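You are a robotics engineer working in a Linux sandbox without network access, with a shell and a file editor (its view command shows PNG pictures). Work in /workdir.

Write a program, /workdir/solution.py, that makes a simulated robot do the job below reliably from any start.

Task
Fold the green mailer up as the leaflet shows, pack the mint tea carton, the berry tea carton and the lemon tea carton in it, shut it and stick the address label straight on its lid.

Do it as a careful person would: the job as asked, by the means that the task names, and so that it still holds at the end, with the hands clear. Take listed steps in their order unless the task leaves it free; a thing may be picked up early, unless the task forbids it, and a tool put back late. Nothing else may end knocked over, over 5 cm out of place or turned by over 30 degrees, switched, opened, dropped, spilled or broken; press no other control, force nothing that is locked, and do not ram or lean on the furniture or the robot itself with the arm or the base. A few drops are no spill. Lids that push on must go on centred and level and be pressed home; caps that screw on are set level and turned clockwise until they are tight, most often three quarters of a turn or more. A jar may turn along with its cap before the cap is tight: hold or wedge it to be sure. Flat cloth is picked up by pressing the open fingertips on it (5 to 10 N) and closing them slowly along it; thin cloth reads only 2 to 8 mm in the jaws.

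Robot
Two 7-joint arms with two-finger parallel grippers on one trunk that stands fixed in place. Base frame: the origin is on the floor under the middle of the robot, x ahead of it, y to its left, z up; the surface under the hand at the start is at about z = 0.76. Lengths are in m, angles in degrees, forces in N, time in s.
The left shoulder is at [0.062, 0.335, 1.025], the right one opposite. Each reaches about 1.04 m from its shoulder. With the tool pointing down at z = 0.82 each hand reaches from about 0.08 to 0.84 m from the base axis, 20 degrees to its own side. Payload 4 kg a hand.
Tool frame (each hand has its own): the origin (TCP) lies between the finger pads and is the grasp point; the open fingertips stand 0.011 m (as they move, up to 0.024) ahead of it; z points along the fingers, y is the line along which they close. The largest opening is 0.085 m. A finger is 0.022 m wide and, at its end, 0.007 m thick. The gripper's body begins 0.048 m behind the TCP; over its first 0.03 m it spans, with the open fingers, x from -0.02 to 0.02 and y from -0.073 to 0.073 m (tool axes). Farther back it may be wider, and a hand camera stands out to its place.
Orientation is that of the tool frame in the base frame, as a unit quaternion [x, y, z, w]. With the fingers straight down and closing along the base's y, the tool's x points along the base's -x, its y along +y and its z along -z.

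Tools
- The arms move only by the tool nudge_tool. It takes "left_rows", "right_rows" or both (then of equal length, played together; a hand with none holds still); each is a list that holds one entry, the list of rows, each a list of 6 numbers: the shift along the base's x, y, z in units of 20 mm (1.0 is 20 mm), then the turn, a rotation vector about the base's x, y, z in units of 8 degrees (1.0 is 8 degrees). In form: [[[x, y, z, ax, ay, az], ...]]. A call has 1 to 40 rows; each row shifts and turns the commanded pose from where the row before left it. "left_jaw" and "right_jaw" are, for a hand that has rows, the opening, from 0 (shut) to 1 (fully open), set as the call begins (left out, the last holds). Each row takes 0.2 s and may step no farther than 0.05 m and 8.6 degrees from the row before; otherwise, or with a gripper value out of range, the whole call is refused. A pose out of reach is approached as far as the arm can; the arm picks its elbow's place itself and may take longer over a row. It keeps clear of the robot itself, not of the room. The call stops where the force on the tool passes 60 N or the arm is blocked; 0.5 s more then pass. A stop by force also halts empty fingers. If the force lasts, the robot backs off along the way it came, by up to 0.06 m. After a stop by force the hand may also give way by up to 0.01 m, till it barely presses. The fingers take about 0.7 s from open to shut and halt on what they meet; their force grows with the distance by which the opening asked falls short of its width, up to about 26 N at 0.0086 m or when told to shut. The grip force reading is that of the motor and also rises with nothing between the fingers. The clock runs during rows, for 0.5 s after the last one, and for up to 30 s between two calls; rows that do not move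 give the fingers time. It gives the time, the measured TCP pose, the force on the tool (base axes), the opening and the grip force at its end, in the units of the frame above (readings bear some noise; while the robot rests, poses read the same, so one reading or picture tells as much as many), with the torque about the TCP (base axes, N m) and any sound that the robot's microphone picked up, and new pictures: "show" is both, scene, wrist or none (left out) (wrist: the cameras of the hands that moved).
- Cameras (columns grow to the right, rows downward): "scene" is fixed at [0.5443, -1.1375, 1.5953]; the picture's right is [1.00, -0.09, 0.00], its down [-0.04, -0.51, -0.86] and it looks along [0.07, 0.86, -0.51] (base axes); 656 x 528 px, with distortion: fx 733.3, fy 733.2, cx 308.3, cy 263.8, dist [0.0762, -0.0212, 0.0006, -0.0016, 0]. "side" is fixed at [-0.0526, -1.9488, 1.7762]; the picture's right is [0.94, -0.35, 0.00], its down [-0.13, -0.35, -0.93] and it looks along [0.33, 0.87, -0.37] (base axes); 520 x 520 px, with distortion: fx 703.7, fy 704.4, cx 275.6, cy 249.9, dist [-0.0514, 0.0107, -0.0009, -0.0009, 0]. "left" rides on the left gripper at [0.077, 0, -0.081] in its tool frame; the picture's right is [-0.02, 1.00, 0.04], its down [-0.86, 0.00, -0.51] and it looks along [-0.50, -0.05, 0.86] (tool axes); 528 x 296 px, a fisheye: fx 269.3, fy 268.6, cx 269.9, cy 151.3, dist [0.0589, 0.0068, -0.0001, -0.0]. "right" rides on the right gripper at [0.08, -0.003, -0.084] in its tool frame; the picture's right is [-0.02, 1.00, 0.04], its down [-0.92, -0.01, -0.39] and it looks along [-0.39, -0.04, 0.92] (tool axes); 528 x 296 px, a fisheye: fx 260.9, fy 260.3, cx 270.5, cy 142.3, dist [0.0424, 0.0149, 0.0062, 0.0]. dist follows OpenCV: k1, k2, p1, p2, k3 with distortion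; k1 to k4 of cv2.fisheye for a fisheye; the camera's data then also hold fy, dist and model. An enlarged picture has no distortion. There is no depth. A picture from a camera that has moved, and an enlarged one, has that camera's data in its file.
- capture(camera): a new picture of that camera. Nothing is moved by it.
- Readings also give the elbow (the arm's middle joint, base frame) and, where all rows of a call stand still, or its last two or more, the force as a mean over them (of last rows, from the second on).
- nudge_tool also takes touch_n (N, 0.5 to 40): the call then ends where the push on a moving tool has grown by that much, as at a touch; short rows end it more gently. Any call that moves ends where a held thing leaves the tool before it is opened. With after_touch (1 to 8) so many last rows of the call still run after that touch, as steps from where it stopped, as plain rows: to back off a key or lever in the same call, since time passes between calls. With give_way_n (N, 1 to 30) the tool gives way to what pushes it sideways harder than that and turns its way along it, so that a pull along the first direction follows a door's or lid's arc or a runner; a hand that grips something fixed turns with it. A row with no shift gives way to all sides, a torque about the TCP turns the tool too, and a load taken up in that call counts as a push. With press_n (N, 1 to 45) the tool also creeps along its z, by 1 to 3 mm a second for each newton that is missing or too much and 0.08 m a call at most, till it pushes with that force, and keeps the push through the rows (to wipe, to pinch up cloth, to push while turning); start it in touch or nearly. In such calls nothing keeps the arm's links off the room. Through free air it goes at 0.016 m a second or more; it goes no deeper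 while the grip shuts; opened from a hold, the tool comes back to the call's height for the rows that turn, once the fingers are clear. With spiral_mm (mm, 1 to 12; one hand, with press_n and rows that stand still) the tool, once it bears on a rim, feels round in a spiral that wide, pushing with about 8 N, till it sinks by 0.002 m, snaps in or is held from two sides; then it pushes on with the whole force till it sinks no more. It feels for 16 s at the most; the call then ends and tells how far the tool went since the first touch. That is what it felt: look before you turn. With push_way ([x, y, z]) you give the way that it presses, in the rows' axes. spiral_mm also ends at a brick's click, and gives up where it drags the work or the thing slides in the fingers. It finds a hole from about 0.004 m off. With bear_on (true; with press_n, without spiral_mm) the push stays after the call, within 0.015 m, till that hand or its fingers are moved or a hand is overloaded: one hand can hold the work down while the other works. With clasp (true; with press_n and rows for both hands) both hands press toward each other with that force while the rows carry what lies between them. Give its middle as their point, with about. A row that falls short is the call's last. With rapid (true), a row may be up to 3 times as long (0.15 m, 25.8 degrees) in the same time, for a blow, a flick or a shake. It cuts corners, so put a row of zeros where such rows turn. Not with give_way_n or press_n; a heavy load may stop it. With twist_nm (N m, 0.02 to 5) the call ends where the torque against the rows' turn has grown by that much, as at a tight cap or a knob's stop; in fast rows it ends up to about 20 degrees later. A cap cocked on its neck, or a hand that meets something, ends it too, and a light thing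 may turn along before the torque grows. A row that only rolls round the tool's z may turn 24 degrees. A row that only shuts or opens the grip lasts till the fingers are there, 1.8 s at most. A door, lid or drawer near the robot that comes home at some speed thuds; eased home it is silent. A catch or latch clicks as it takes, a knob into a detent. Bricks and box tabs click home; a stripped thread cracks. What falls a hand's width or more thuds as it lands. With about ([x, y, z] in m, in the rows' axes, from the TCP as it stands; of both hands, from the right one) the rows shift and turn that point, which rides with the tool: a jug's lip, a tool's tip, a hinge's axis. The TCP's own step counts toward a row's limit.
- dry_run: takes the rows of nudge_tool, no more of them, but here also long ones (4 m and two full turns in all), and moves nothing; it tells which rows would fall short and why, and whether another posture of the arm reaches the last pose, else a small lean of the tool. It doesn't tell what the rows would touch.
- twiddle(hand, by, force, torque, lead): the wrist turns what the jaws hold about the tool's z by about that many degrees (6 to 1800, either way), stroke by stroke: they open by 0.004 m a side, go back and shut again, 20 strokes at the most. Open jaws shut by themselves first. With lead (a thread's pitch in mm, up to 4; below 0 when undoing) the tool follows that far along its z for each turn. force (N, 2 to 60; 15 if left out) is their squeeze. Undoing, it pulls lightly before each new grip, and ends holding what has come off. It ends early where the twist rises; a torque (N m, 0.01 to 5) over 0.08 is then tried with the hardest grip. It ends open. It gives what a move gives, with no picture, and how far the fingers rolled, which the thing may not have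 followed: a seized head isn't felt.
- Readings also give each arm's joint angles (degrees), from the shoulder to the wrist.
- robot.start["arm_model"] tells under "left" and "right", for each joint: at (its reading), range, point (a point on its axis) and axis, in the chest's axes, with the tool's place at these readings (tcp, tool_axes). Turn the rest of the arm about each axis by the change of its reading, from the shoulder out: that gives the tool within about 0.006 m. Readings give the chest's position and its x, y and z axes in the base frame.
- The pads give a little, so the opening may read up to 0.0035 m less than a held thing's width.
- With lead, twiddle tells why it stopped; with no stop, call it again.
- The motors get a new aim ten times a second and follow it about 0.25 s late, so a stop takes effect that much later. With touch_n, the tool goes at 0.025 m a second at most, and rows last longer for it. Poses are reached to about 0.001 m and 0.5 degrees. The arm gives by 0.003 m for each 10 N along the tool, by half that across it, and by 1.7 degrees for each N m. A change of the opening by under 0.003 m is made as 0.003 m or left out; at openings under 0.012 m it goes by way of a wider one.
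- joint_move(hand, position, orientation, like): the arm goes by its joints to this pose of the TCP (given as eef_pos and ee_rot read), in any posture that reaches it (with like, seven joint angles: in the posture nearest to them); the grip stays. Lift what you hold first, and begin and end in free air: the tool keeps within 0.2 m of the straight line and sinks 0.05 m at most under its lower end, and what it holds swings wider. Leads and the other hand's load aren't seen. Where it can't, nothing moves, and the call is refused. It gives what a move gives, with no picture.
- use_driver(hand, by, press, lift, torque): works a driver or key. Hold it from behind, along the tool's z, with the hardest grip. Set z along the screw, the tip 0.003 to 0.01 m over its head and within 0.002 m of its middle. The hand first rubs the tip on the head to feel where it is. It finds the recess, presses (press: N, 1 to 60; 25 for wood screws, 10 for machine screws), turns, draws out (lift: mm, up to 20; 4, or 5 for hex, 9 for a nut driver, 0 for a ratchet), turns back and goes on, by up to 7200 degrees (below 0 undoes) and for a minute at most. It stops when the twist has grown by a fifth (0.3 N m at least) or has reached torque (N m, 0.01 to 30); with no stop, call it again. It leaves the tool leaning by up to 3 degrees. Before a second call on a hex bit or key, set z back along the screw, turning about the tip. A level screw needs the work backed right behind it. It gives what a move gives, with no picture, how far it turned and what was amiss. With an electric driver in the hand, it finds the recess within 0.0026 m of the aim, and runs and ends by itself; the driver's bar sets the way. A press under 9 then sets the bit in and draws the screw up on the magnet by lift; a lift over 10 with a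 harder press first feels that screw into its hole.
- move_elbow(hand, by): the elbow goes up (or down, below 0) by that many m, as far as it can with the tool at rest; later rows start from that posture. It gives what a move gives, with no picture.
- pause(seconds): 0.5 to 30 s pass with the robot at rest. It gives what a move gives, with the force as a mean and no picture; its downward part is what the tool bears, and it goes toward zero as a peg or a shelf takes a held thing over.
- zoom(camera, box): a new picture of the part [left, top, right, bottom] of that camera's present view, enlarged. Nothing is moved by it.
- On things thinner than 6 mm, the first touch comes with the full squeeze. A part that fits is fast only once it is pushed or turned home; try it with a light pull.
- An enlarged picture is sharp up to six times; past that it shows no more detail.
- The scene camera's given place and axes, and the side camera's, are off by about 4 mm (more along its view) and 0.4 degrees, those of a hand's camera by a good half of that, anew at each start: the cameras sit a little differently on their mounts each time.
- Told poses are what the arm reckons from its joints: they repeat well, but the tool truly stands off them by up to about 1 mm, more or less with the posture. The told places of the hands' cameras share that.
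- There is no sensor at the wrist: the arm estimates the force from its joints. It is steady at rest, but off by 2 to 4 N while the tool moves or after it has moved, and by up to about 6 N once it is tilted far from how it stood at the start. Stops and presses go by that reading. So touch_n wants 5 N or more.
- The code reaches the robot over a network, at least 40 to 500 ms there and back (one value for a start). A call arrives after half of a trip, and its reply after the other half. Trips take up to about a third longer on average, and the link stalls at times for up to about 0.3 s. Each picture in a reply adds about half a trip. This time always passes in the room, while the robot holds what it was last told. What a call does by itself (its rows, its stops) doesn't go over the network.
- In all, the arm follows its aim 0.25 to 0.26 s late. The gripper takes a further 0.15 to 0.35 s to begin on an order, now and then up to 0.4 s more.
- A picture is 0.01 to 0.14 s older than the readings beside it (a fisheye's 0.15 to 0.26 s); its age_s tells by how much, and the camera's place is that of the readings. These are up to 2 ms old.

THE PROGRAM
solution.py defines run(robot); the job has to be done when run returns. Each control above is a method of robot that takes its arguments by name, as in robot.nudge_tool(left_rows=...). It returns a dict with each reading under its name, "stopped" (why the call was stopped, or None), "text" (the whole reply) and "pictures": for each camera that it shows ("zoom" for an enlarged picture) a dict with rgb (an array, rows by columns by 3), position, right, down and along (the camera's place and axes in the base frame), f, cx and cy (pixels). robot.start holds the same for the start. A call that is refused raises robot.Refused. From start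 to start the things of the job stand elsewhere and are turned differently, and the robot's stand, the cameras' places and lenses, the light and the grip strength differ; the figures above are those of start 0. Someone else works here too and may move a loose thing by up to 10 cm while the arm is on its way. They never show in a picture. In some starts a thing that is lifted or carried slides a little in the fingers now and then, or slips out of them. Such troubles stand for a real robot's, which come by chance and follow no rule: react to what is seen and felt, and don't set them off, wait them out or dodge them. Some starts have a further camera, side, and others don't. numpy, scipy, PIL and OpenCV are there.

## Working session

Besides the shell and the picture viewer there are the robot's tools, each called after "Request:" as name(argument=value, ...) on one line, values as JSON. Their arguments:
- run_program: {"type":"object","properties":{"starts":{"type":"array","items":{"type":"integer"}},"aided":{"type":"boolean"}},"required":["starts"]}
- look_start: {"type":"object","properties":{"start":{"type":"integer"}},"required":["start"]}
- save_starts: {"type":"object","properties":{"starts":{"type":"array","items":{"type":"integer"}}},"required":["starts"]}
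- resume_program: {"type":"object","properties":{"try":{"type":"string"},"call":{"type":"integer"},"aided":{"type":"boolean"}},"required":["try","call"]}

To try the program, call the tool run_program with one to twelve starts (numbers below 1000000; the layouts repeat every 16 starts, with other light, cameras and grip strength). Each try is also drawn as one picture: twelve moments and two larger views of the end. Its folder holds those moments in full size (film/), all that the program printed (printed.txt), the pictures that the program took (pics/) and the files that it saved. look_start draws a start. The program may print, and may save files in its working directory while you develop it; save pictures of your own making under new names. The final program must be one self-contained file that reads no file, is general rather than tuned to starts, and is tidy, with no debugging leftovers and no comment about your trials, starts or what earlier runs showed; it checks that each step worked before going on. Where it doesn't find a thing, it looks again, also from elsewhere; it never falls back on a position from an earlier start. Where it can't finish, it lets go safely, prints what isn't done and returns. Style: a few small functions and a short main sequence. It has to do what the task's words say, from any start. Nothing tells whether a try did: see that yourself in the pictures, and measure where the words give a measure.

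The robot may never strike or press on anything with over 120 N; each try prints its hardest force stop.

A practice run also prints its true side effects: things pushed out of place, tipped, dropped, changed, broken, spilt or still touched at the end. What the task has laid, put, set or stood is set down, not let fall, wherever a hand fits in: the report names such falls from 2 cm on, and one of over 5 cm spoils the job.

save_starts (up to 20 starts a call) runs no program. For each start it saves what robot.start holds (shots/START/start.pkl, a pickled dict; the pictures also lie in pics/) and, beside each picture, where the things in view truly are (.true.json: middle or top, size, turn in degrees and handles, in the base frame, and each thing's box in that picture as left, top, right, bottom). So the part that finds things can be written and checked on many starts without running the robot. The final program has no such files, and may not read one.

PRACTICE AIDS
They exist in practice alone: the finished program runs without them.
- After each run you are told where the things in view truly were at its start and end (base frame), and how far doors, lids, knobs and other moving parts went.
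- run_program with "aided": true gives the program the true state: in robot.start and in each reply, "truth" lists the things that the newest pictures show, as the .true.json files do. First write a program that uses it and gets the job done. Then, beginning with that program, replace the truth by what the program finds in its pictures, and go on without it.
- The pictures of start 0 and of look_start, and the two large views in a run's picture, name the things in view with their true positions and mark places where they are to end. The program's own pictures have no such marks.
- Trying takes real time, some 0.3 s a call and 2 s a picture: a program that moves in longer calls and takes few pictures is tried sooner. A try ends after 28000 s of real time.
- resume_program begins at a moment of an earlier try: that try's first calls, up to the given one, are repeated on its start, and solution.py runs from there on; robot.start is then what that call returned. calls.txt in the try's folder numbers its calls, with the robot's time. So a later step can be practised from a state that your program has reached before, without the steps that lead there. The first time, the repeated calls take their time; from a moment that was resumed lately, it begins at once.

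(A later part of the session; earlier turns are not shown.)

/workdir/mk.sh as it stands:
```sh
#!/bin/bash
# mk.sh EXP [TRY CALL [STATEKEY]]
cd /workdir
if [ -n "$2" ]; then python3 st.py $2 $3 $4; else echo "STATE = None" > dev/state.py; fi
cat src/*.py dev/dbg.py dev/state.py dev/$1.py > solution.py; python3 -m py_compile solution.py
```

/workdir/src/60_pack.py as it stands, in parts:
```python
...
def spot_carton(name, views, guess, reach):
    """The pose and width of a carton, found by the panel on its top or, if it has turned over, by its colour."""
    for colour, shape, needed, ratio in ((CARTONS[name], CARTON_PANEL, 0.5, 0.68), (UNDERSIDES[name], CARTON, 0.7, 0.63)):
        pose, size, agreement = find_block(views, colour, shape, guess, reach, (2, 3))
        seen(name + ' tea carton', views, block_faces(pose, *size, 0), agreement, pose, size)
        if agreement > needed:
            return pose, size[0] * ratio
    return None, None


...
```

```bash
cd /workdir && cat src/40_vision.py src/45_common.py
```

```text
def channels(rgb):
    return np.moveaxis(rgb, -1, 0)


def green(rgb):
    r, g, b = channels(rgb)
    return (g > 1.12 * r + 2) & (g > 1.02 * b)


def dark(rgb):
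    light = rgb.max(axis=2)
    return light < 0.42 * np.percentile(light, 75)


def black(rgb):
    light = rgb.max(axis=2)
    return (light < 0.55 * np.percentile(light, 75)) & (rgb.min(axis=2) > 0.68 * light)


def white(rgb):
    least = cv2.morphologyEx(rgb.min(axis=2), cv2.MORPH_CLOSE, np.ones((7, 7)))
    return least > 0.58 * np.percentile(least, 97)


def tinted(hue, leeway, saturation):
    def test(rgb):
        hues, saturations, _ = channels(cv2.cvtColor(rgb, cv2.COLOR_RGB2HSV))
        return (np.abs(wrap(hues - hue)) < leeway) & (saturations > saturation)
    return test


def framed(colour):
    """The test for a pale panel with that colour around it, as on the top of a tea carton."""
    def panels(rgb):
        frame, least, votes = colour(rgb), rgb.min(axis=2), np.zeros(rgb.shape[:2], np.float32)
        for level in np.percentile(least, 99) * np.arange(0.2, 0.96, 0.075):
            for blob in cv2.findContours(np.uint8(least > level), cv2.RETR_LIST, cv2.CHAIN_APPROX_SIMPLE)[0]:
                if 150 < -cv2.contourArea(blob, True) < 20000:
                    inner = paint([cv2.convexHull(blob)], frame.shape)
                    ring = cv2.dilate(inner, np.ones((7, 7))) > inner
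                    if least[inner > 0].mean() > 1.15 * least[ring].mean():
                        votes += inner * max(0, frame[ring].mean() - 0.4) ** 2
        return votes > 0.5 * cv2.dilate(votes, np.ones((31, 31)))
    return panels


def richest(*weights):
    """The test for what is richest in a colour, as the bare underside of a tea carton is."""
    def test(rgb):
        share = cv2.GaussianBlur(rgb @ np.float32(weights) / (rgb.sum(axis=2) + 30), (0, 0), 1)
        return share > np.percentile(share, (85, 99.5)).mean()
    return test


CARTONS = {"mint": framed(tinted(170, 52, 0.1)), "berry": framed(tinted(302, 62, 0.09)), "lemon": framed(tinted(48, 20, 0.29))}
UNDERSIDES = {"mint": richest(-1, 0.2, 0.8), "berry": richest(1, -2, 1), "lemon": richest(1, 1, -2)}


class Camera:
    """What is learnt about a hand's camera: the error of its given place (mm) and turn (degrees), and its colour cast."""

    def __init__(self):
        self.error, self.gains = np.zeros(6), np.ones(3, np.float32)


class View:
    """One picture of a hand's camera."""

    def __init__(self, picture, camera):
        self.picture, self.camera = picture, camera
        self.raw = cv2.GaussianBlur(picture["rgb"].astype(np.float32), (0, 0), 0.7)
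        self.given = shift(np.multiply(picture["position"], 1000))
        self.given[:3, :3] = np.column_stack([picture[axis] for axis in ("right", "down", "along")])

    @property
    def rgb(self):
        return self.raw * self.camera.gains

    @property
    def pose(self):
        error = shift(self.camera.error[:3])
        error[:3, :3] = Rotation.from_rotvec(self.camera.error[3:], degrees=True).as_matrix()
        return self.given @ error

    def pixels(self, points):
        x, y, z = np.moveaxis(apply(np.linalg.inv(self.pose), points), -1, 0)
        radius = np.hypot(x, y) + 1e-9
        angle = np.minimum(np.arctan2(radius, z), 1.6)
        scale = angle * np.polyval([*self.picture["dist"][::-1], 1], angle ** 2) / radius
        return np.stack([self.picture["f"] * scale * x + self.picture["cx"], self.picture["fy"] * scale * y + self.picture["cy"]], -1)

    def cast(self, points, height):
        """Where the lines of sight through the points meet a level plane."""
        eye = self.pose[:3, 3]
        return eye + (points - eye) * (eye[2] - height) / np.maximum(eye[2] - points[:, 2:], 30)


def sample(image, pixels, outside=np.nan):
    return cv2.remap(image.astype(np.float32), pixels.astype(np.float32), None, cv2.INTER_LINEAR, borderValue=(outside,) * 3)


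def level_grid(middle, reach, cell):
    """Points on a level plane; columns run along x and rows along y."""
    line = np.arange(-reach, reach + 1, cell)
    x, y = np.meshgrid(line, line)
    return np.dstack([x, y, 0 * x]) + middle


def paint(outlines, shape):
    image = np.zeros(shape[:2], np.uint8)
    for outline in outlines:
        cv2.fillPoly(image, [np.round(outline * 16).astype(np.int32)], 1, shift=4)
    return image.astype(np.float32)


def beads(corners, spacing=6):
    """Points along a closed outline."""
    corners = np.asarray(corners, float)
    edges = zip(corners, np.roll(corners, -1, axis=0))
    return np.vstack([np.linspace(a, b, int(np.linalg.norm(b - a) / spacing) + 1, endpoint=False) for a, b in edges])


OUTLINES = {name: beads([(u, v, 1.5) for u, v in panel[3]]) for name, panel in PANELS.items()}


def mailer_faces(pose, angles=None):
    return [apply(pose @ panel, OUTLINES[name]) for name, panel in panel_poses(angles or {}).items()]


def search(views, colour, faces, guess, turns, reach, cell=4):
    """The best rough match of a shape, shifted by up to `reach` and turned by any of `turns` from a guess."""
    middle, best = guess[:3, 3], (-np.inf, guess)
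    shadows = {(view, angle): [view.cast(face, middle[2])[:, :2] - middle[:2] for face in faces(guess @ turn(Z, angle))]
               for view in views for angle in turns}
    half = int(min(max(np.abs(face).max() for shadow in shadows.values() for face in shadow), 320) / cell) + 5
    grid = level_grid(middle, half * cell + reach, cell)
    seen = {view: sample(colour(view.rgb) - 0.35, view.pixels(grid), 0) for view in views}
    for angle in turns:
        shapes = {view: paint([face / cell + half for face in shadows[view, angle]], (2 * half + 1,) * 2) for view in views}
        shapes = {view: 2 * shape - cv2.dilate(shape, np.ones((9, 9))) for view, shape in shapes.items()}
        _, score, _, (column, row) = cv2.minMaxLoc(sum(cv2.matchTemplate(seen[view], shapes[view], cv2.TM_CCORR) for view in views))
        if score > best[0]:
            best = score, shift(column * cell - reach, row * cell - reach, 0) @ guess @ turn(Z, angle)
    return best[1]


def sharpen(view, places, normals):
    """Moves points near an edge to where the colour is halfway between those on its two sides."""
    for _ in range(2 if len(places) else 0):
        colours = sample(view.rgb, places[:, None] + normals[:, None] * np.linspace(-2.5, 2.5, 11)[:, None])
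        colours = colours - colours[:, -1:]
        share = (colours * colours[:, :1]).sum(axis=2) / ((colours[:, :1] ** 2).sum(axis=2) + 1e-9)
        places = places + normals * np.nan_to_num(np.clip(share, 0, 1).mean(axis=1) - 0.5)[:, None] * 5.5
    return places


def match_edges(view, colour, faces, reach):
    """Pairs points on a shape's silhouette with the nearest edges of a colour.

    Returns the points' indices, their normals, the edges' offsets along these and how many points were in plain sight."""
    mask, outlines = colour(view.rgb), [view.pixels(face) for face in faces]
    normals = []
    for outline in outlines:
        along = (np.roll(outline, -1, 0) - np.roll(outline, 1, 0)) * np.sign(cv2.contourArea(outline.astype(np.float32), True))
        normals.append(along[:, ::-1] * [1, -1] / (np.linalg.norm(along, axis=1, keepdims=True) + 1e-9))
    points, normals = np.vstack(outlines), np.vstack(normals)
    across = lambda image, offsets: sample(image, points[:, None] + normals[:, None] * np.reshape(offsets, (-1, 1)))
    ground = ~mask & ~dark(view.rgb) if colour is green else ~mask
    rim = (across(paint(outlines, mask.shape), [2, 4]).sum(axis=1) < 0.3) & (across(mask | ground, [-3, 3, 4]) > 0.5).all(axis=1)
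    offsets = np.arange(-reach - 1, reach + 2)
    inside = across(mask, offsets) > 0.5
    beyond = ~inside & (across(ground, offsets + 2) > 0.5)
    edges = inside[:, :-3] & inside[:, 1:-2] & beyond[:, 2:-1] & beyond[:, 3:]
    index = np.flatnonzero(rim & edges.any(axis=1))
    step = 1 + np.argmin(np.where(edges[index], np.abs(offsets[1:-2] + 0.5), np.inf), axis=1)
    places = points[index] + normals[index] * (offsets[step, None] + 0.5)
    return index, normals[index], (sharpen(view, places, normals[index]) * normals[index]).sum(axis=1), rim.sum()


def refine(views, colour, faces, start, spread, reaches=(14, 8, 4, 3)):
    """Fits the values that `faces` takes to the edges seen; returns them and the share of the silhouette that agrees."""
    values = start = np.array(start, float)

    def gaps(values):
        points = np.vstack(faces(values))
        places = [view.pixels(points[match[0]]) for view, match in zip(views, matches)]
        return np.concatenate([(place * match[1]).sum(axis=1) - match[2] for place, match in zip(places, matches)])

    for reach in reaches:
        matches = [match_edges(view, colour, faces(values), reach) for view in views]
        now = gaps(values)
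        slopes = np.column_stack([(gaps(values + nudge) - now) / 0.01 for nudge in np.diag(spread) * 0.01])
        change = np.zeros(len(values))
        for _ in range(8):
            weighted = slopes.T / (1 + ((now + slopes @ change) * 4 / reach) ** 2)
            change = -np.linalg.solve(weighted @ slopes + 2 * np.eye(len(values)), weighted @ now + 2 * (values - start) / spread)
        values = values + change * spread
    return values, np.sum(np.abs(gaps(values)) < 2) / max(sum(match[3] for match in matches), 20)


def placed(x, y, z, yaw):
    return shift(x, y, z) @ turn(Z, yaw)


def place_of(pose):
    return np.r_[pose[:3, 3], bearing(pose[:, 0])]


def find_blank(views, cameras):
    """Finds the flat mailer, which also shows how the cameras sit on the hands and how they render colours."""
    def faces(values):
        cameras[LEFT].error, cameras[RIGHT].error = values[4:10], values[10:]
        return mailer_faces(placed(*values[:4]))

    rough = search(views, green, mailer_faces, shift(540, 0, 760), range(0, 360, 6), 300, 6)
    spread = [20, 20, 15, 10] + [2, 2, 3, 0.25, 0.25, 0.25] * 2
    values, agreement = refine(views, green, faces, np.r_[place_of(rough), np.zeros(12)], spread, (14, 8, 5, 3, 3))
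    if agreement < 0.7:
        return None
    for camera in cameras.values():
        shade = np.median(np.vstack([view.raw[green(view.raw)] for view in views if view.camera is camera]), axis=0)
        camera.gains = np.float32([0.68, 1, 0.79] * (shade[1] / shade))
    return placed(*values[:4])


def block_faces(pose, length, width, height):
    """The top and the sides of a block whose top's middle is at the pose."""
    top = np.array([(-1, -1, 0), (1, -1, 0), (1, 1, 0), (-1, 1, 0)]) * (length / 2, width / 2, 0)
    sides = [(a, b, b - height * Z, a - height * Z) for a, b in zip(top, np.roll(top, 1, axis=0)) if height]
    share = np.linspace(0, 1, 12, endpoint=False)[:, None]
    return [apply(pose, np.vstack([a + (b - a) * share for a, b in zip(face, np.roll(face, -1, axis=0))])) for face in [top] + sides]


def find_block(views, colour, size, guess, reach, slack):
    """Finds a level block; `slack` tells how unsure its top's height and its size are. Returns its pose, size and agreement."""
    rough = search(views, colour, lambda pose: block_faces(pose, *size), guess, range(-90, 90, 10), reach, 3)
    faces = lambda values: block_faces(placed(*values[:4]), *values[4:], size[2])
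    values, agreement = refine(views, colour, faces, [*place_of(rough), *size[:2]], [10, 10, slack[0], 10, slack[1], slack[1]], (10, 6, 3, 3))
    return placed(*values[:4]), values[4:], agreement


def clearance_map(views, pose):
    """A function that tells how far points lie from the cartons and the dark things beside the flat mailer."""
    cell, blank = 4, mailer_faces(pose)
    grid = level_grid(pose[:3, 3], 520, cell)
    cells = lambda points: (points - grid[0, 0])[:, :2] / cell
    free = cv2.dilate(paint(map(cells, blank), grid.shape), np.ones((5, 5))) > 0
    free |= grid[..., 0] < np.vstack(blank)[:, 0].min() + 40
    for view in views:
        light = sample(view.rgb[..., 1], view.pixels(grid))
        free |= light > 0.7 * np.nanpercentile(light, 75)
    for colour in CARTONS.values():
        carton, _, agreement = find_block(views[::2], colour, CARTON_PANEL, shift(pose[:3, 3] + (0, 330, 24)), 180, (2, 3))
        free &= agreement * paint(map(cells, block_faces(carton, 100, 70, 0)), grid.shape) < 0.5
    free = cv2.morphologyEx(cv2.morphologyEx(np.uint8(free), cv2.MORPH_CLOSE, np.ones((3, 3))), cv2.MORPH_OPEN, np.ones((25, 25)))
    distance = cell * (cv2.distanceTransform(free, cv2.DIST_L2, 5) - cv2.distanceTransform(1 - free, cv2.DIST_L2, 5))
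    return lambda points: sample(distance, cells(points)[None], 0).min()


class Mailer:
    """What is known of the mailer: its pose, the angles of its creases and the room around it."""

    def __init__(self):
        self.pose, self.angles = placed(540, 0, 760, -90), dict.fromkeys(PANELS, 0)
        self.home = self.clearance = None

    @property
    def table(self):
        return self.pose[2, 3]

    def place(self, x=WORK_X):
        """A pose square to the robot, in the lane where the mailer is worked on."""
        return placed(x, self.home[1], self.table, -90)

    def squeeze(self, pose, margin=18, more=()):
        """The cost of a pose in which the blank, or `more` points that go with it, come close to other things."""
        return 10 * max(0, margin - self.clearance(apply(pose, np.vstack([*OUTLINES.values(), *more]))))

    def fit(self, views, guess, shape):
        """Fits the pose, and the angles that `shape` gives a guess for, to the views."""
        bent = lambda values: self.angles | dict(zip(shape, values[4:]))
        faces = lambda values: mailer_faces(placed(*values[:4]), bent(values))
        values, agreement = refine(views, green, faces, [*place_of(guess), *shape.values()], [10, 10, 0.01, 5] + [10] * len(shape))
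        seen('mailer', views, faces(values), agreement, placed(*values[:4]), dict(zip(shape, values[4:])))
        return agreement, placed(*values[:4]), bent(values)

    def locate(self, views, shapes=({},)):
        """Measures the mailer anew; `shapes` holds the crease angles that it may have by now."""
        guess, loose = self.pose, {name: self.angles[name] for name in LOOSE if 3 < abs(self.angles[name]) != 90}
        for _ in range(2):
            agreement, pose, angles = max((self.fit(views, guess, loose | shape) for shape in shapes), key=lambda fit: fit[0])
            if agreement > 0.6:
                self.pose, self.angles = pose, angles
                return True
            guess = search(views, green, lambda pose: mailer_faces(pose, self.angles | shapes[0]), guess, range(-30, 31, 6), 132)
        return False


def both(paths, **options):
    return arms.move_both({hand: [box.pose @ pose for pose in path] for hand, path in paths.items()}, **options)


def go(hand, path, **options):
    """Moves a hand along poses given in the mailer's frame."""
    return both({hand: path}, **options)


def travel(hand, pose, height=130, **options):
    arms.travel({hand: box.pose @ pose}, box.table + height, **options)


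def local(hand):
    return np.linalg.inv(box.pose) @ arms.pose(hand)


def rise(hand, distance=60, **options):
    return arms.move(hand, [shift(0, 0, distance) @ arms.pose(hand)], **options)


def press(hand, force, bear_on=True):
    """Presses straight down; the slant of the push makes up for the way the arm gives."""
    way = unit(0.35 * unit((shoulder(hand) - arms.pose(hand)[:3, 3]) * (1, 1, 0)) - Z)
    arms.move(hand, [arms.pose(hand)] * 8, press_n=force, push_way=way.tolist(), bear_on=bear_on)
    back = -arms.pose(hand)[:3, :3].T @ way
    opening, offsets = arms.exits.get(hand, (None, [20 * back]))
    arms.exits[hand] = opening, [0.68 * force * back + offset for offset in [0, *offsets]]


def pinch(hand, thickness=3):
    width = arms.grip(hand, 0); note('taken')
    if abs(width - thickness) > 1.7:
        raise Unfinished("the fingers missed the card")


def take(hand, grip, opening=45, way=((0, 0, -60),), thickness=3):
    """Pinches the card; the hand comes in, and later leaves, by the `way` (in the tool's frame)."""
    path = [grip @ shift(offset) for offset in reversed(way)] + [grip]
    travel(hand, path[0], height=205, jaw=opening)
    arms.exits[hand] = opening, way
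    if go(hand, path, stride=5, touch_n=14):
        raise Unfinished("the fingers ran into the card")
    pinch(hand, thickness)


def let_go(*hands):
    """Ends the hands' grips or presses; each hand goes back the way it came."""
    for hand in hands:
        opening, way = arms.exits.pop(hand, (None, ()))
        if opening:
            arms.grip(hand, opening)
        path = [arms.pose(hand) @ shift(offset) for offset in way]
        arms.move(hand, path)
        if path and apart(path[-1], arms.pose(hand)) > 5:
            arms.move(hand, path[-1:])


def look_from(poses):
    try:
        arms.travel(poses, box.table + 215, jaw=85)
    except Unfinished:
        if any(local(hand)[2, 3] < 180 for hand in poses):
            raise
    for hand, pose in poses.items():
        arms.settle(hand, pose)
    return arms.look(*poses)


def lookout(hand, ahead=-20):
    return tool(box.pose[:3, 3] + (ahead, -hand * 165, 215), leaning(-hand * Y, 20), -hand * Y)


def find_mailer(*shapes):
    """Takes the hands off the mailer and looks at it, from other places too if need be."""
    let_go(*reversed(list(arms.exits)))
    for ahead in (-20, -80, 50):
        if box.locate(look_from({hand: lookout(hand, ahead) for hand in NAME}), shapes or ({},)):
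            return
    raise Unfinished("the mailer was not seen in the shape that it should have by now")


def persist(step, *arguments, tries=3):
    """Repeats a step until its own checks pass."""
    for left in reversed(range(tries)):
        try:
            return step(*arguments)
        except Unfinished as trouble:
            log('   RETRY', step.__name__, trouble)
            if not left:
                raise


def fold(step, hand, shape, tries=4):
    """Repeats a folding step until it goes through and the creases are seen to stay near their angles in `shape`."""
    for _ in range(tries):
        trouble = None
        try:
            step(hand)
        except Unfinished as error:
            trouble = error; log('   TROUBLE', step.__name__, trouble)
        stages = np.linspace(list(shape.values()), [box.angles[name] for name in shape], 3 if shape else 1)
        find_mailer(*(dict(zip(shape, stage)) for stage in stages))
        if not trouble and all(box.angles[name] > angle - 15 for name, angle in shape.items() if angle > 0):
            return
    raise trouble or Unfinished("a crease sprang back")


def surveys():
    """Yields sets of views of the whole table, each from other places."""
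    for x, y in ((530, 0), (470, 60), (590, -60)):
        views = []
        for side, camera in ((135, Y), (200, -Y)):
            views += look_from({hand: tool((x, y - hand * side, 1020), -Z, hand * camera) for hand in NAME})
        yield views


def survey_blank():
    """Finds the flat mailer and the free room around it."""
    for views in surveys():
        pose = find_blank(views, arms.cameras)
        if pose is not None:
            box.pose, box.clearance = pose, clearance_map(views, pose); seen('mailer', views, mailer_faces(pose), 1, pose)
            return
    raise Unfinished("the flat mailer was not found")


def feel_table(hand, place):
    """Touches the flat card to learn the table's height."""
    pose = tool(place, -Z, hand * box.pose[1, :3])
    travel(hand, shift(0, 0, 16) @ pose, jaw=0)
    if not go(hand, [shift(0, 0, -12) @ pose], stride=1, touch_n=6):
        raise Unfinished("the table was not felt")
    box.pose[2, 3] = apply(arms.pose(hand), (0, 0, TIP))[2] - 3; note('felt')


def choose_home():
    """Where the blank has room to lie square to the robot, and the right hand has room beside it."""
    aisle = [(225, v, 0) for v in range(-55, 180, 6)]
    nearest = max(485, np.vstack(mailer_faces(box.pose))[:, 0].min() + 75)
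    cost = lambda x, y: sum(box.squeeze(placed(ahead, y, 0, -90), 25, aisle) for ahead in (x, WORK_X)) + 4 * x + abs(y)
    return min((cost(x, y), x, y) for x in nearest + np.array([0, 12, 24]) for y in box.pose[1, 3] + np.arange(-120, 121, 2))[1:]


def way_home():
    first, last = (place_of(pose @ shift(HUB)) for pose in (box.pose, box.place(box.home[0])))
    first[3] = wrap(first[3], -90)
    path = [placed(*state) @ shift(-HUB) for state in np.linspace(first, last, int(abs(first[3] + 90) / 15) + 2)[1:]]
    detour = lambda pose: min(range(-60, 61, 6), key=lambda y: box.squeeze(shift(0, y, 0) @ pose) + abs(y))
    return [shift(0, detour(pose), 0) @ pose for pose in path[:-1]] + [path[-1] @ turn(Z, np.clip(-90 - first[3], -4, 4))]


def slide_blank(path):
    """Presses both hands' fingertips on the blank and draws it along the path."""
    midway = turn(Z, wrap(place_of(path[-1])[3] - place_of(box.pose)[3]) / 2) @ box.pose
    across = midway[:3, :3].T @ -Y
    tips = {hand: tool(hand * 96 * across, leaning(hand * across, 8), hand * across) for hand in NAME}
    arms.travel({hand: box.pose @ shift(0, 0, 12) @ tip for hand, tip in tips.items()}, box.table + 130, jaw=0)
    arms.move_both({hand: [pose @ shift(0, 0, -0.5) @ tip for pose in [box.pose] * 3 + path] for hand, tip in tips.items()}, stride=10)
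    box.pose = path[-1]; note('slid', arms.force(LEFT))
    both({hand: [shift(0, 0, 30) @ tip] for hand, tip in tips.items()}, loaded=True)


def square_blank():
    """Turns the flat mailer square to the robot."""
    survey_blank()
    box.home = choose_home(); log('   home', np.array(box.home))
    feel_table(LEFT if box.pose[1, 3] > 0 else RIGHT, (0, 0, 0))
    for _ in range(12):
        find_mailer()
        if np.abs(place_of(np.linalg.inv(box.place(box.home[0])) @ box.pose) / (16, 16, 1, 6)).max() < 1:
            return
        slide_blank(way_home()[:3])
    raise Unfinished("the flat mailer did not follow the fingers")
```

```bash
cd /workdir && cat src/50_fold.py; ls runs | tail -8
```

```text
def hold_down(hand):
    pose = tool((0, 35, 6), leaning(hand * X, 28), Y, (0, 6.5 * hand, TIP))
    travel(hand, pose @ shift(0, 0, -30), jaw=0)
    go(hand, [pose])
    press(hand, 43)


def lift_front_edge(hand):
    """Lifts the flat front wall half way, by the friction of a finger's pad on its cut edge."""
    corner = (0, -hand * 42.5, fingertip(85))
    at = lambda angle, radius: tool(apply(turn(-X, angle, FRONT), (hand * 26, -54 - radius, -0.7)), leaning(-Y, 4), -hand * X, corner)
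    radius = lambda: np.linalg.norm((apply(local(hand), corner) - FRONT)[1:])
    travel(hand, shift(0, 0, 4) @ at(0, 76), height=45, jaw=85)
    go(hand, [at(0, 76), at(0, 61)], stride=1.5); note('touch', radius())
    edge = radius()
    go(hand, [at(angle, edge - 10) for angle in steps(0, 50, 1.3)], loaded=True); note('lifted', radius())
    lifted = radius() > edge - 6
    go(hand, [shift(0, -28, 8) @ local(hand)], loaded=True)
    if not lifted:
        raise Unfinished("the front wall did not come up")


def push_front_wall(hand):
    def at(angle, radius=52):
        place = apply(turn(-X, angle, FRONT), (hand * 25, -54 - radius, 0))
        return tool(place, leaning(-Y, np.interp(angle, [40, 110], [45, 15])), -hand * X, (0, 6.5 * hand, TIP))

    rise(hand, 10, jaw=0)
    travel(hand, at(14, 100), height=55)
    go(hand, [at(13, 80), at(18, 62)] + [at(angle) for angle in steps(30, 120, 10)], stride=10)
    go(hand, [at(angle) for angle in steps(122, 148, 2)], touch_n=15); note('over')
    arms.wait(8)
    go(hand, [at(angle) for angle in steps(125, 55, 10)] + [at(55, 95)])


def fold_front_wall(hand):
    hold_down(-hand)
    if box.angles["front"] < 12:
        feel_table(hand, (hand * 30, -70, 0))
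        lift_front_edge(hand)
    push_front_wall(hand)


def front_grip(hand, angle=88, lean=40):
    flat = tool((hand * 42, -54 - 55, 1.5), (-hand * sin(lean), cos(lean), 0), -hand * X, (0, 0, 0))
    return turn(-X, angle, FRONT) @ flat


def take_front(hand, *path):
    """Takes the mailer by its front wall and slides it along the path."""
    if not arms.holding[hand]:
        take(hand, front_grip(hand))
    box.pose = path[-1]
    arms.move(hand, [pose @ front_grip(hand) for pose in path], stride=8)


def lid_grip(hand, wall=90, lid=-35, rise=12):
    flat = tool((hand * (91 - 0.2 * rise), 180 + rise, 1.5), (-hand * cos(rise), -sin(rise), 0), Y, (0, 0, 0))
    return turn(X, wall, BACK) @ turn(X, lid, LID) @ flat


PAST_WING = (-4, 0, -14), (72, 0, -35)


def take_lid(hand, wall, lid):
    """Takes the lid, coming in along its plane so that the wrist stays close, and brings it to these angles."""
    now = box.angles["back"], box.angles["lid"]
    take(hand, lid_grip(hand, *now), 70, PAST_WING)
    go(hand, [lid_grip(hand, *angles) for angles in np.linspace(now, (wall, lid), 8)], stride=8); note('lid')


def rolled(hand, angle, reach=232):
    """The blank tipped up on the side of `hand`, about the end of its other side."""
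    return turn(-hand * Y, angle, (-hand * reach, 0, 0))


def both_grips(hand, roll, sag, wall, lid, front):
    """The poses of one hand on the lid and of the other on the front wall."""
    return {hand: rolled(hand, roll) @ turn(-X, sag, FRONT) @ lid_grip(hand, wall, lid), -hand: rolled(hand, roll) @ front_grip(-hand, front)}


def bend_back(hand, *states, **options):
    poses = [both_grips(hand, *state) for ends in zip(states, states[1:]) for state in np.linspace(*ends, 13)]
    both({side: [pose[side] for pose in poses] for side in NAME}, **options); note('bent', arms.force(hand))


def fold_back_wall(hand):
    """Tips the blank so that `hand` can take the lid, and bends the back wall well past upright."""
    take_front(-hand, box.place(min(box.home[0], WORK_X - 10)))
    states = [(0, 0, box.angles["back"], box.angles["lid"], 88)]
    if both_grips(hand, *states[0])[hand][2, 3] < 80:
        states = [(24, 10.5, *states[0][2:]), (17, 4, 35, -20, 100)]
    tipping = [rolled(hand, angle) @ front_grip(-hand) for angle in steps(0, states[0][0], 3)]
    go(-hand, tipping); note('rolled')
    try:
        take(hand, both_grips(hand, *states[0])[hand], 70, [(0, 0, -70)])
    except Unfinished:
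        let_go(hand)
        go(-hand, tipping[::-1], touch_n=10)
        raise
    upright, rest = (0, 0, 115, -35, 80), (0, 0, 85, -35, 88)
    bend_back(hand, *states, (0, 0, 62, -20, 92), upright)
    arms.exits[hand] = 70, PAST_WING
    bend_back(hand, upright, (0, 0, 150, -62, 72), touch_n=15)
    arms.wait(8)
    bend_back(hand, upright, rest)
    box.pose = box.place()
    both({side: [pose] for side, pose in both_grips(hand, *rest).items()}, stride=8)


def ear_grip(hand, wall, angle):
    way, lean, rise = (-1, -15, 88) if wall == "front" else (1, 29, 72)
    flat = tool((hand * (125.5 - way * 1.5), way * 96, 1.5), (-hand * sin(lean), -way * cos(lean), 0), -way * hand * X)
    return panel_poses({wall: rise, (wall + " ear", hand): angle})[wall + " ear", hand] @ flat


def fold_ears(hand):
    stretch = lambda pose: max(0, wrist_reach(hand, pose @ ear_grip(hand, "back", 153)) - 712)
    places = [shift(x, y, 0) @ box.place() for x in range(-70, 1, 10) for y in range(-30, 31, 5)]
    near = min(places, key=lambda pose: stretch(pose) + box.squeeze(pose, 8) + apart(pose, box.place()) / 10)
    take_front(-hand, box.place(near[0, 3]), near)
    for wall in ("front", "back"):
        if not box.angles[wall + " ear", hand]:
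            take(hand, ear_grip(hand, wall, 0), 36)
            go(hand, [ear_grip(hand, wall, angle) for angle in steps(0, 153, 8)]); note('ear')
            arms.wait(6)
            go(hand, [ear_grip(hand, wall, angle) for angle in steps(150, 90, 8)])
            box.angles[wall + " ear", hand] = 90
            let_go(hand)
    take_front(-hand, box.place(near[0, 3]), box.place())


def side_finger(hand, u, z, lean, opening=0):
    """The pose with the tip of the inner finger at `u`, `z`, midway along the side wall."""
    return tool((hand * u, 0, z), leaning(hand * X, lean) + 0.15 * Y, Y, (0, -hand * (opening / 2 + 3), TIP))


def side_sweep(hand, first=36):
    """Carries the side wall's far end up along its arc."""
    return [side_finger(hand, 88 + 122 * cos(a), 122 * sin(a), np.interp(a, [36, 84], [45, 25])) for a in steps(first, 84, 8)]


def raise_side(hand):
    """Tips the mailer so that `hand` gets under the side wall, and creases that wall upright."""
    tipping = [rolled(hand, angle, 88.2) @ front_grip(-hand) for angle in steps(0, 21, 4)]
    sweep = side_sweep(hand)
    take_front(-hand, box.place())
    travel(hand, side_finger(hand, 250, 100, 45), height=150, jaw=0)
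    go(-hand, tipping); note('tipped')
    go(hand, [side_finger(hand, 220, 85, 45), sweep[0]], stride=10)
    arms.exits[hand] = None, [(0, 0, -40)]
    go(-hand, tipping[::-1]); note('level')
    if arms.force(-hand)[2] > 16:
        raise Unfinished("the mailer slid in the fingers")
    go(hand, sweep, stride=8); note('up')
    arms.wait(6)
    go(hand, sweep[::-1], stride=12)


def wall_grip(hand):
    return side_finger(hand, 50.8, 30, 0, 62)


def hold_square(hand):
    """Holds the mailer by a finished side wall, or else by its lid with the back wall upright."""
    if box.angles["inner", hand]:
        return take(hand, wall_grip(hand), 35, thickness=9.5)
    take_front(-hand, box.place())
    take_lid(hand, 89, -35)
    rise(hand, -12, stride=1, touch_n=6)
    rise(hand, -5); note('borne')
    let_go(-hand)


def seat_tabs(hand):
    """Pinches the side wall flat, eases the grip so that the tabs sink into their slots, and pushes it down."""
    arms.grip(hand, 26)
    go(hand, [side_finger(hand, 52, 12, 0, 62)], stride=2)
    for _ in range(8):
        if arms.grip(hand, 0) < 11:
            break
        note('stalled')
        arms.grip(hand, arms.opening(hand) + 3.5)
    arms.grip(hand, 10)
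    pinch(hand, 9.5)
    press(hand, 45, bear_on=False); note('pressed')
    arms.grip(hand, 10)


def roll_in(hand):
    """Rolls the side wall's inner half over the ears."""
    hold_square(-hand)
    sweep = side_sweep(hand, min(box.angles["outer", hand] - 4, 36))
    travel(hand, sweep[0] @ shift(0, 0, -40), height=170, jaw=0)
    go(hand, sweep, stride=10); note('up')
    arms.grip(hand, 62)
    arms.exits[hand] = 25, [(0, 0, -85)]
    stroke = (52, 105, 22), (42, 88, 20), (39, 72, 20), (42, 55, 15), (46, 38, 6), (50.8, 22, 0)
    go(hand, [side_finger(hand, *place, 62) for place in stroke], stride=6); note('down')
    seat_tabs(hand)
    box.angles |= dict.fromkeys(["front", "back", ("outer", hand), ("top", hand), ("inner", hand)], 90)


def lock_tabs(hand, clicks):
    """Presses on the side wall until both of its tabs have clicked home."""
    for v in (0, -28, 28, 0):
        if arms.clicks < clicks + 2:
            pose = tool((hand * 83, v, 77))
            travel(hand, pose, height=110, jaw=0)
            press(hand, 45); note('top', apply(local(hand), (0, 0, TIP)))
            let_go(hand)
    if arms.clicks < clicks + 2:
        raise Unfinished("a side wall's tabs did not click home")


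def fold_mailer():
    persist(square_blank)
    fold(fold_front_wall, RIGHT if box.pose[1, 3] > -30 else LEFT, {"front": 83})
    fold(fold_back_wall, RIGHT, {"back": 72, "lid": -25})
    for hand in NAME:
        fold(fold_ears, hand, {})
    for hand in NAME:
        fold(raise_side, hand, {("outer", hand): 45})
    for hand in NAME:
        clicks = arms.clicks
        fold(roll_in, hand, {})
        lock_tabs(hand, clicks)


def lid_part(name, lid=-8, angle=0):
    return panel_poses({"back": 90, name: angle, "lid": lid})[name]


def fold_tuck(hand):
    def at(angle):
        flap = lid_part("tuck", angle=angle)
        return tool(apply(flap, (hand * 25, 272, 0)), leaning(hand * X, 30), Y, (11 * np.clip(3 * flap[1, 2], -1, 1), 0, TIP))

    travel(hand, shift(0, 30, 0) @ at(0), height=260, jaw=0)
    go(hand, [shift(0, 8, 0) @ at(0)] + [at(angle) for angle in steps(30, 85, 10)], stride=8); note('tuck')
    arms.wait(6)
    box.angles["tuck"] = 45
    go(hand, [at(angle) for angle in steps(85, 25, 15)] + [shift(0, 0, 35) @ at(25), shift(hand * 60, -120, 35) @ at(25)]); note('free')


def wing_grip(hand, lid, angle, lean=20):
    return lid_part(("wing", hand), lid, angle) @ tool((hand * 116.6, 192, 1.5), (-hand * sin(lean), -cos(lean), 0), -hand * X)


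def tuck_in_wings(hand, lid):
    """Bends both wings square and swings the lid half shut by them."""
    for side in (hand, -hand):
        let_go(side)
        take(side, wing_grip(side, lid, box.angles["wing", side]), way=[(0, 0, -40)])
    arms.spread_elbows(); note('elbows')
    both({side: [wing_grip(side, *state) for state in np.linspace((lid, box.angles["wing", side]), (0, 91), 12)] for side in NAME}, stride=8); note('wings')
    box.angles |= {"lid": 0, ("wing", LEFT): 48, ("wing", RIGHT): 48}
    box.pose = placed(575, np.clip(0, box.home[1] - 115, box.home[1] + 115), box.table, -90)
    both({side: [wing_grip(side, angle, 91) for angle in steps(0, 47, 4)] for side in NAME}, stride=8); note('wings')
    leave_wing(hand)
    rise(hand, 95)


def leave_wing(hand):
    arms.exits[hand] = 18, np.array([(0, -36, 0), (hand * 28, -36, 0)]) @ local(hand)[:3, :3]
    let_go(hand); note('free')


def pin_box(hand):
    pose = tool((hand * 83.5, 15, 76), leaning(hand * X, 20), hand * X, (-11, 0, TIP))
    travel(hand, shift(hand * 10, 0, 15) @ pose, height=110, jaw=0)
    go(hand, [pose])
    press(hand, 28); note('pinned', apply(local(hand), (-11, 0, TIP)))


def on_lid(hand, lid, v, lean):
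    """The pose, with the jaws 50 mm open, whose rear fingertip lies on the lid."""
    place = apply(lid_part("lid", lid), (0, v, 0))
    return tool(place, leaning(-Y, lean) - 0.45 * hand * X, hand * X, (11, -hand * 25, fingertip(50)))


def astride(hand, lid, tuck):
    """The pose with one fingertip on the lid and the other on its tuck flap."""
    slant = np.degrees(np.arcsin(37 * sin(tuck) / 50))
    return on_lid(hand, lid, 228.5 + 37 * cos(tuck) - 50 * cos(slant), lid - 90 + slant)


def lift_lid(hand):
    """Raises a lid that has come down with its tuck flap outside, by a slanted finger under the flap's edge."""
    edges = [apply(lid_part("tuck", lid, box.angles["tuck"]), (0, 290, 0)) for lid in steps(box.angles["lid"] + 4, 42, 4)]
    path = [tool(edge, leaning(-Y, 40), Y, (11, 0, 10)) for edge in edges]
    pin_box(-hand)
    travel(hand, shift(0, -12, 0) @ path[0], height=195, jaw=0)
    go(hand, path + [shift(0, -35, 0) @ path[-1]], stride=6); note('raised')
    let_go(-hand)


def shut_lid(hand):
    if box.angles["wing", -hand] < 20:
        take_lid(-hand, 90, -8)
        if box.angles["tuck"] < 25:
            fold_tuck(hand)
        arms.exits[-hand] = 45, [(-4, 0, -20)]
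        tuck_in_wings(hand, -8)
    elif box.angles["lid"] < 35:
        tuck_in_wings(hand, box.angles["lid"])
    elif box.angles["lid"] > 50 and box.angles["tuck"] < 85:
        lift_lid(hand)
    box.pose = box.pose @ shift(0, 2, 0)
    travel(hand, astride(hand, 42, 48), height=195, jaw=50); note('astride')
    if arms.holding[-hand]:
        leave_wing(-hand)
    pin_box(-hand)
    go(hand, [astride(hand, *state) for state in [(46, 85), (46, 100), (46, 114), (56, 114), (64, 112)]], stride=5); note('in')
    go(hand, [on_lid(hand, *state) for state in [(64, 190, 0), (70, 200, -10), (80, 200, -10), (86, 200, -10)]], stride=4); note('down')
    press(hand, 15); note('pressed', apply(local(hand), (11, -hand * 25, fingertip(50))))
    if abs((local(hand) - on_lid(hand, 90, 200, -10))[2, 3]) > 6:
        raise Unfinished("the lid did not come down on the walls")
    arms.wait(8)


def shut_mailer():
    shut = dict.fromkeys(["lid", "tuck", ("wing", LEFT), ("wing", RIGHT)], 90)
    fold(shut_lid, LEFT, shut)
    box.angles |= shut
064_start10009
064_start10012
064_start10013
064_start10014
064_start10015
065_start10012
066_start10012
067_start10012
```

```bash
cd /workdir && sed -i 's/(UNDERSIDES\[name\], CARTON, 0.7, 0.63)/(UNDERSIDES[name], CARTON, 0.62, 0.63)/' src/60_pack.py && grep -n "UNDERSIDES\[name\]" src/60_pack.py && ./mk.sh x20 064_start10012 216 && tail -20 solution.py
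```

```text
11:    for colour, shape, needed, ratio in ((CARTONS[name], CARTON_PANEL, 0.5, 0.68), (UNDERSIDES[name], CARTON, 0.62, 0.63)):
state 216 for call 216
N0 = 216
STATE = ([515.5610129082482, 6.773456524775894, 764.4951539738082, -91.32791530820765], {'base': 0.0, 'front': 90.0, 'back': 90.0, 'lid': -28.892952239588528, 'tuck': 0.0, ('front ear', -1): 90.0, ('back ear', -1): 90.0, ('outer', -1): 90.0, ('top', -1): 90.0, ('inner', -1): 90.0, ('wing', -1): 0.0, ('front ear', 1): 90.0, ('back ear', 1): 90.0, ('outer', 1): 90.0, ('top', 1): 90.0, ('inner', 1): 90.0, ('wing', 1): 0.0}, {-1: ([0.9806885771469007, 0.9955189830469221, 2.403194305786717, 0.07952998456047175, 0.016919284085685906, 0.09664217036627566], [0.8880718350410461, 1.0, 1.028488039970398]), 1: ([0.04185555447527128, 0.8742797728465157, 0.055129512929840384, -0.22782429937895857, -0.15635962102999618, 0.3056816128599488], [0.9144173264503479, 1.0, 1.1193678379058838])}, {-1: False, 1: False}, {}, [485.0, 0.9129349468474004], 4)
DROPS = {'mint': -48, 'berry': -36, 'lemon': -70}
def cs(): return ' '.join(rel(n + ' tea carton') for n in DROPS)
_set = set_carton
def set_carton(name, layer):
    u = DROPS[name]
    if u is None: return _set(name, layer)
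    DROPS[name] = None
    above = tool((0, 4, 112), point=(0, 0, 0))
    rise(LEFT, 30, stride=8)
    travel(LEFT, shift(-235, 0, -57) @ above, height=55, stride=20)
    go(LEFT, [shift(-170, 0, 0) @ above, shift(u, 0, 0) @ above], stride=20)
    arms.grip(LEFT, 60); arms.wait(1.5); arms.look(LEFT); log('DROPPED', name, u, cs())
    raise Unfinished('dropped')
_room = slide_carton
def slide_carton(*a):
    _room(*a); log('   room', cs())
def main():
    pack_cartons(); log(cs())
```

Request:
resume_program(try="064_start10012", call=216, aided=true)

```text
start 10012: the program ran to its end; ended at 998 s after 215 calls; force stops 0; side effects: tea berry was dropped, not set down; tea lemon was dropped, not set down; berry tea carton was let fall 8 cm into its place; lemon tea carton was let fall 7 cm into its place; picture: runs/068_start10012/film.png
truly, at the start (base frame, m): green mailer middle [0.532, 0.079, 0.766], turned -49.0 degrees; mint tea carton middle [0.399, 0.383, 0.78], turned 102.0 degrees; green mailer inside top [0.535, 0.082, 0.767], turned -49.0 degrees; berry tea carton middle [0.469, 0.389, 0.78], turned -82.0 degrees; lemon tea carton middle [0.561, 0.438, 0.78], turned 117.0 degrees; address label middle [0.487, -0.322, 0.84], turned -101.0 degrees; green mailer right front ear middle [0.537, -0.06, 0.766], turned to -0.0 degrees (shut 90.0, open 0.0); green mailer right outer wall middle [0.612, -0.014, 0.766], turned to -0.0 degrees (shut 90.0, open 0.0); green mailer right wall top middle [0.636, -0.042, 0.766], turned to 0.0 degrees (shut 90.0, open 0.0); water jug middle [0.662, 0.636, 0.869], turned 110.0 degrees; green mailer right inner wall middle [0.66, -0.07, 0.766], turned to 0.0 degrees (shut 90.0, open 0.0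); green mailer front wall middle [0.465, 0.022, 0.766], turned to 0.0 degrees (shut 90.0, open 0.0); tea carton board middle [0.486, 0.413, 0.768], turned -64.0 degrees; green mailer right back ear middle [0.669, 0.053, 0.766], turned to 0.0 degrees (shut 90.0, open 0.0); label feeder middle [0.534, -0.332, 0.802], turned -101.0 degrees; green mailer back wall middle [0.599, 0.137, 0.766], turned to -0.0 degrees (shut 90.0, open 0.0)
truly, at the end (base frame, m): green mailer middle [0.517, 0.005, 0.766], turned -91.0 degrees; mint tea carton middle [0.528, 0.004, 0.775], turned 179.0 degrees; green mailer inside top [0.521, 0.005, 0.767], turned -91.0 degrees; berry tea carton middle [0.525, 0.053, 0.792], turned -177.0 degrees; lemon tea carton middle [0.521, 0.069, 0.792], turned 3.0 degrees; address label middle [0.487, -0.322, 0.84], turned -101.0 degrees; green mailer right lid wing middle [0.594, -0.099, 0.88], turned to -0.4 degrees (shut 90.0, open 0.0); green mailer right wall top middle [0.515, -0.08, 0.834], turned to 83.2 degrees (shut 90.0, open 0.0); green mailer right outer wall middle [0.515, -0.084, 0.8], turned to 89.6 degrees (shut 90.0, open 0.0); green mailer right inner wall middle [0.515, -0.077, 0.801], turned to 96.2 degrees (shut 90.0, open 0.0); green mailer tuck flap middle [0.635, 0.002, 0.953], turned to -0.0 degrees (shut 90.0, open 0.0); green mailer lid middle [0.596, 0.003, 0.88], turned to -26.8 degrees (shut 90.0, open 0.0); tea carton board middle [0.486, 0.413, 0.768], turned -64.0 degrees; green mailer front wall middle [0.463, 0.006, 0.799], turned to 89.3 degrees (shut 90.0, open 0.0); label feeder middle [0.534, -0.332, 0.802], turned -101.0 degrees; green mailer back wall middle [0.572, 0.004, 0.8], turned to 89.1 degrees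 (shut 90.0, open 0.0)
truly, parts that move: green mailer right front ear turns from 90 (shut) to 0 (open) degrees: -0 at the start, -0 to 89.5 on the way, 89.5 at the end; green mailer right outer wall turns from 90 (shut) to 0 (open) degrees: -0 at the start, -0 to 89.6 on the way, 89.6 at the end; green mailer right wall top turns from 90 (shut) to 0 (open) degrees: 0 at the start, 0 to 83.2 on the way, 83.2 at the end; green mailer right inner wall turns from 90 (shut) to 0 (open) degrees: 0 at the start, 0 to 96.2 on the way, 96.2 at the end; green mailer front wall turns from 90 (shut) to 0 (open) degrees: 0 at the start, 0 to 89.3 on the way, 89.3 at the end; green mailer right back ear turns from 90 (shut) to 0 (open) degrees: 0 at the start, 0 to 89.5 on the way, 89.5 at the end; green mailer back wall turns from 90 (shut) to 0 (open) degrees: -0 at the start, -0 to 89.1 on the way, 89.1 at the end; green mailer right lid wing turns from 90 (shut) to 0 (open) degrees: -0.4 at the start, -0.4 to -0.4 on the way, -0.4 at the end
```

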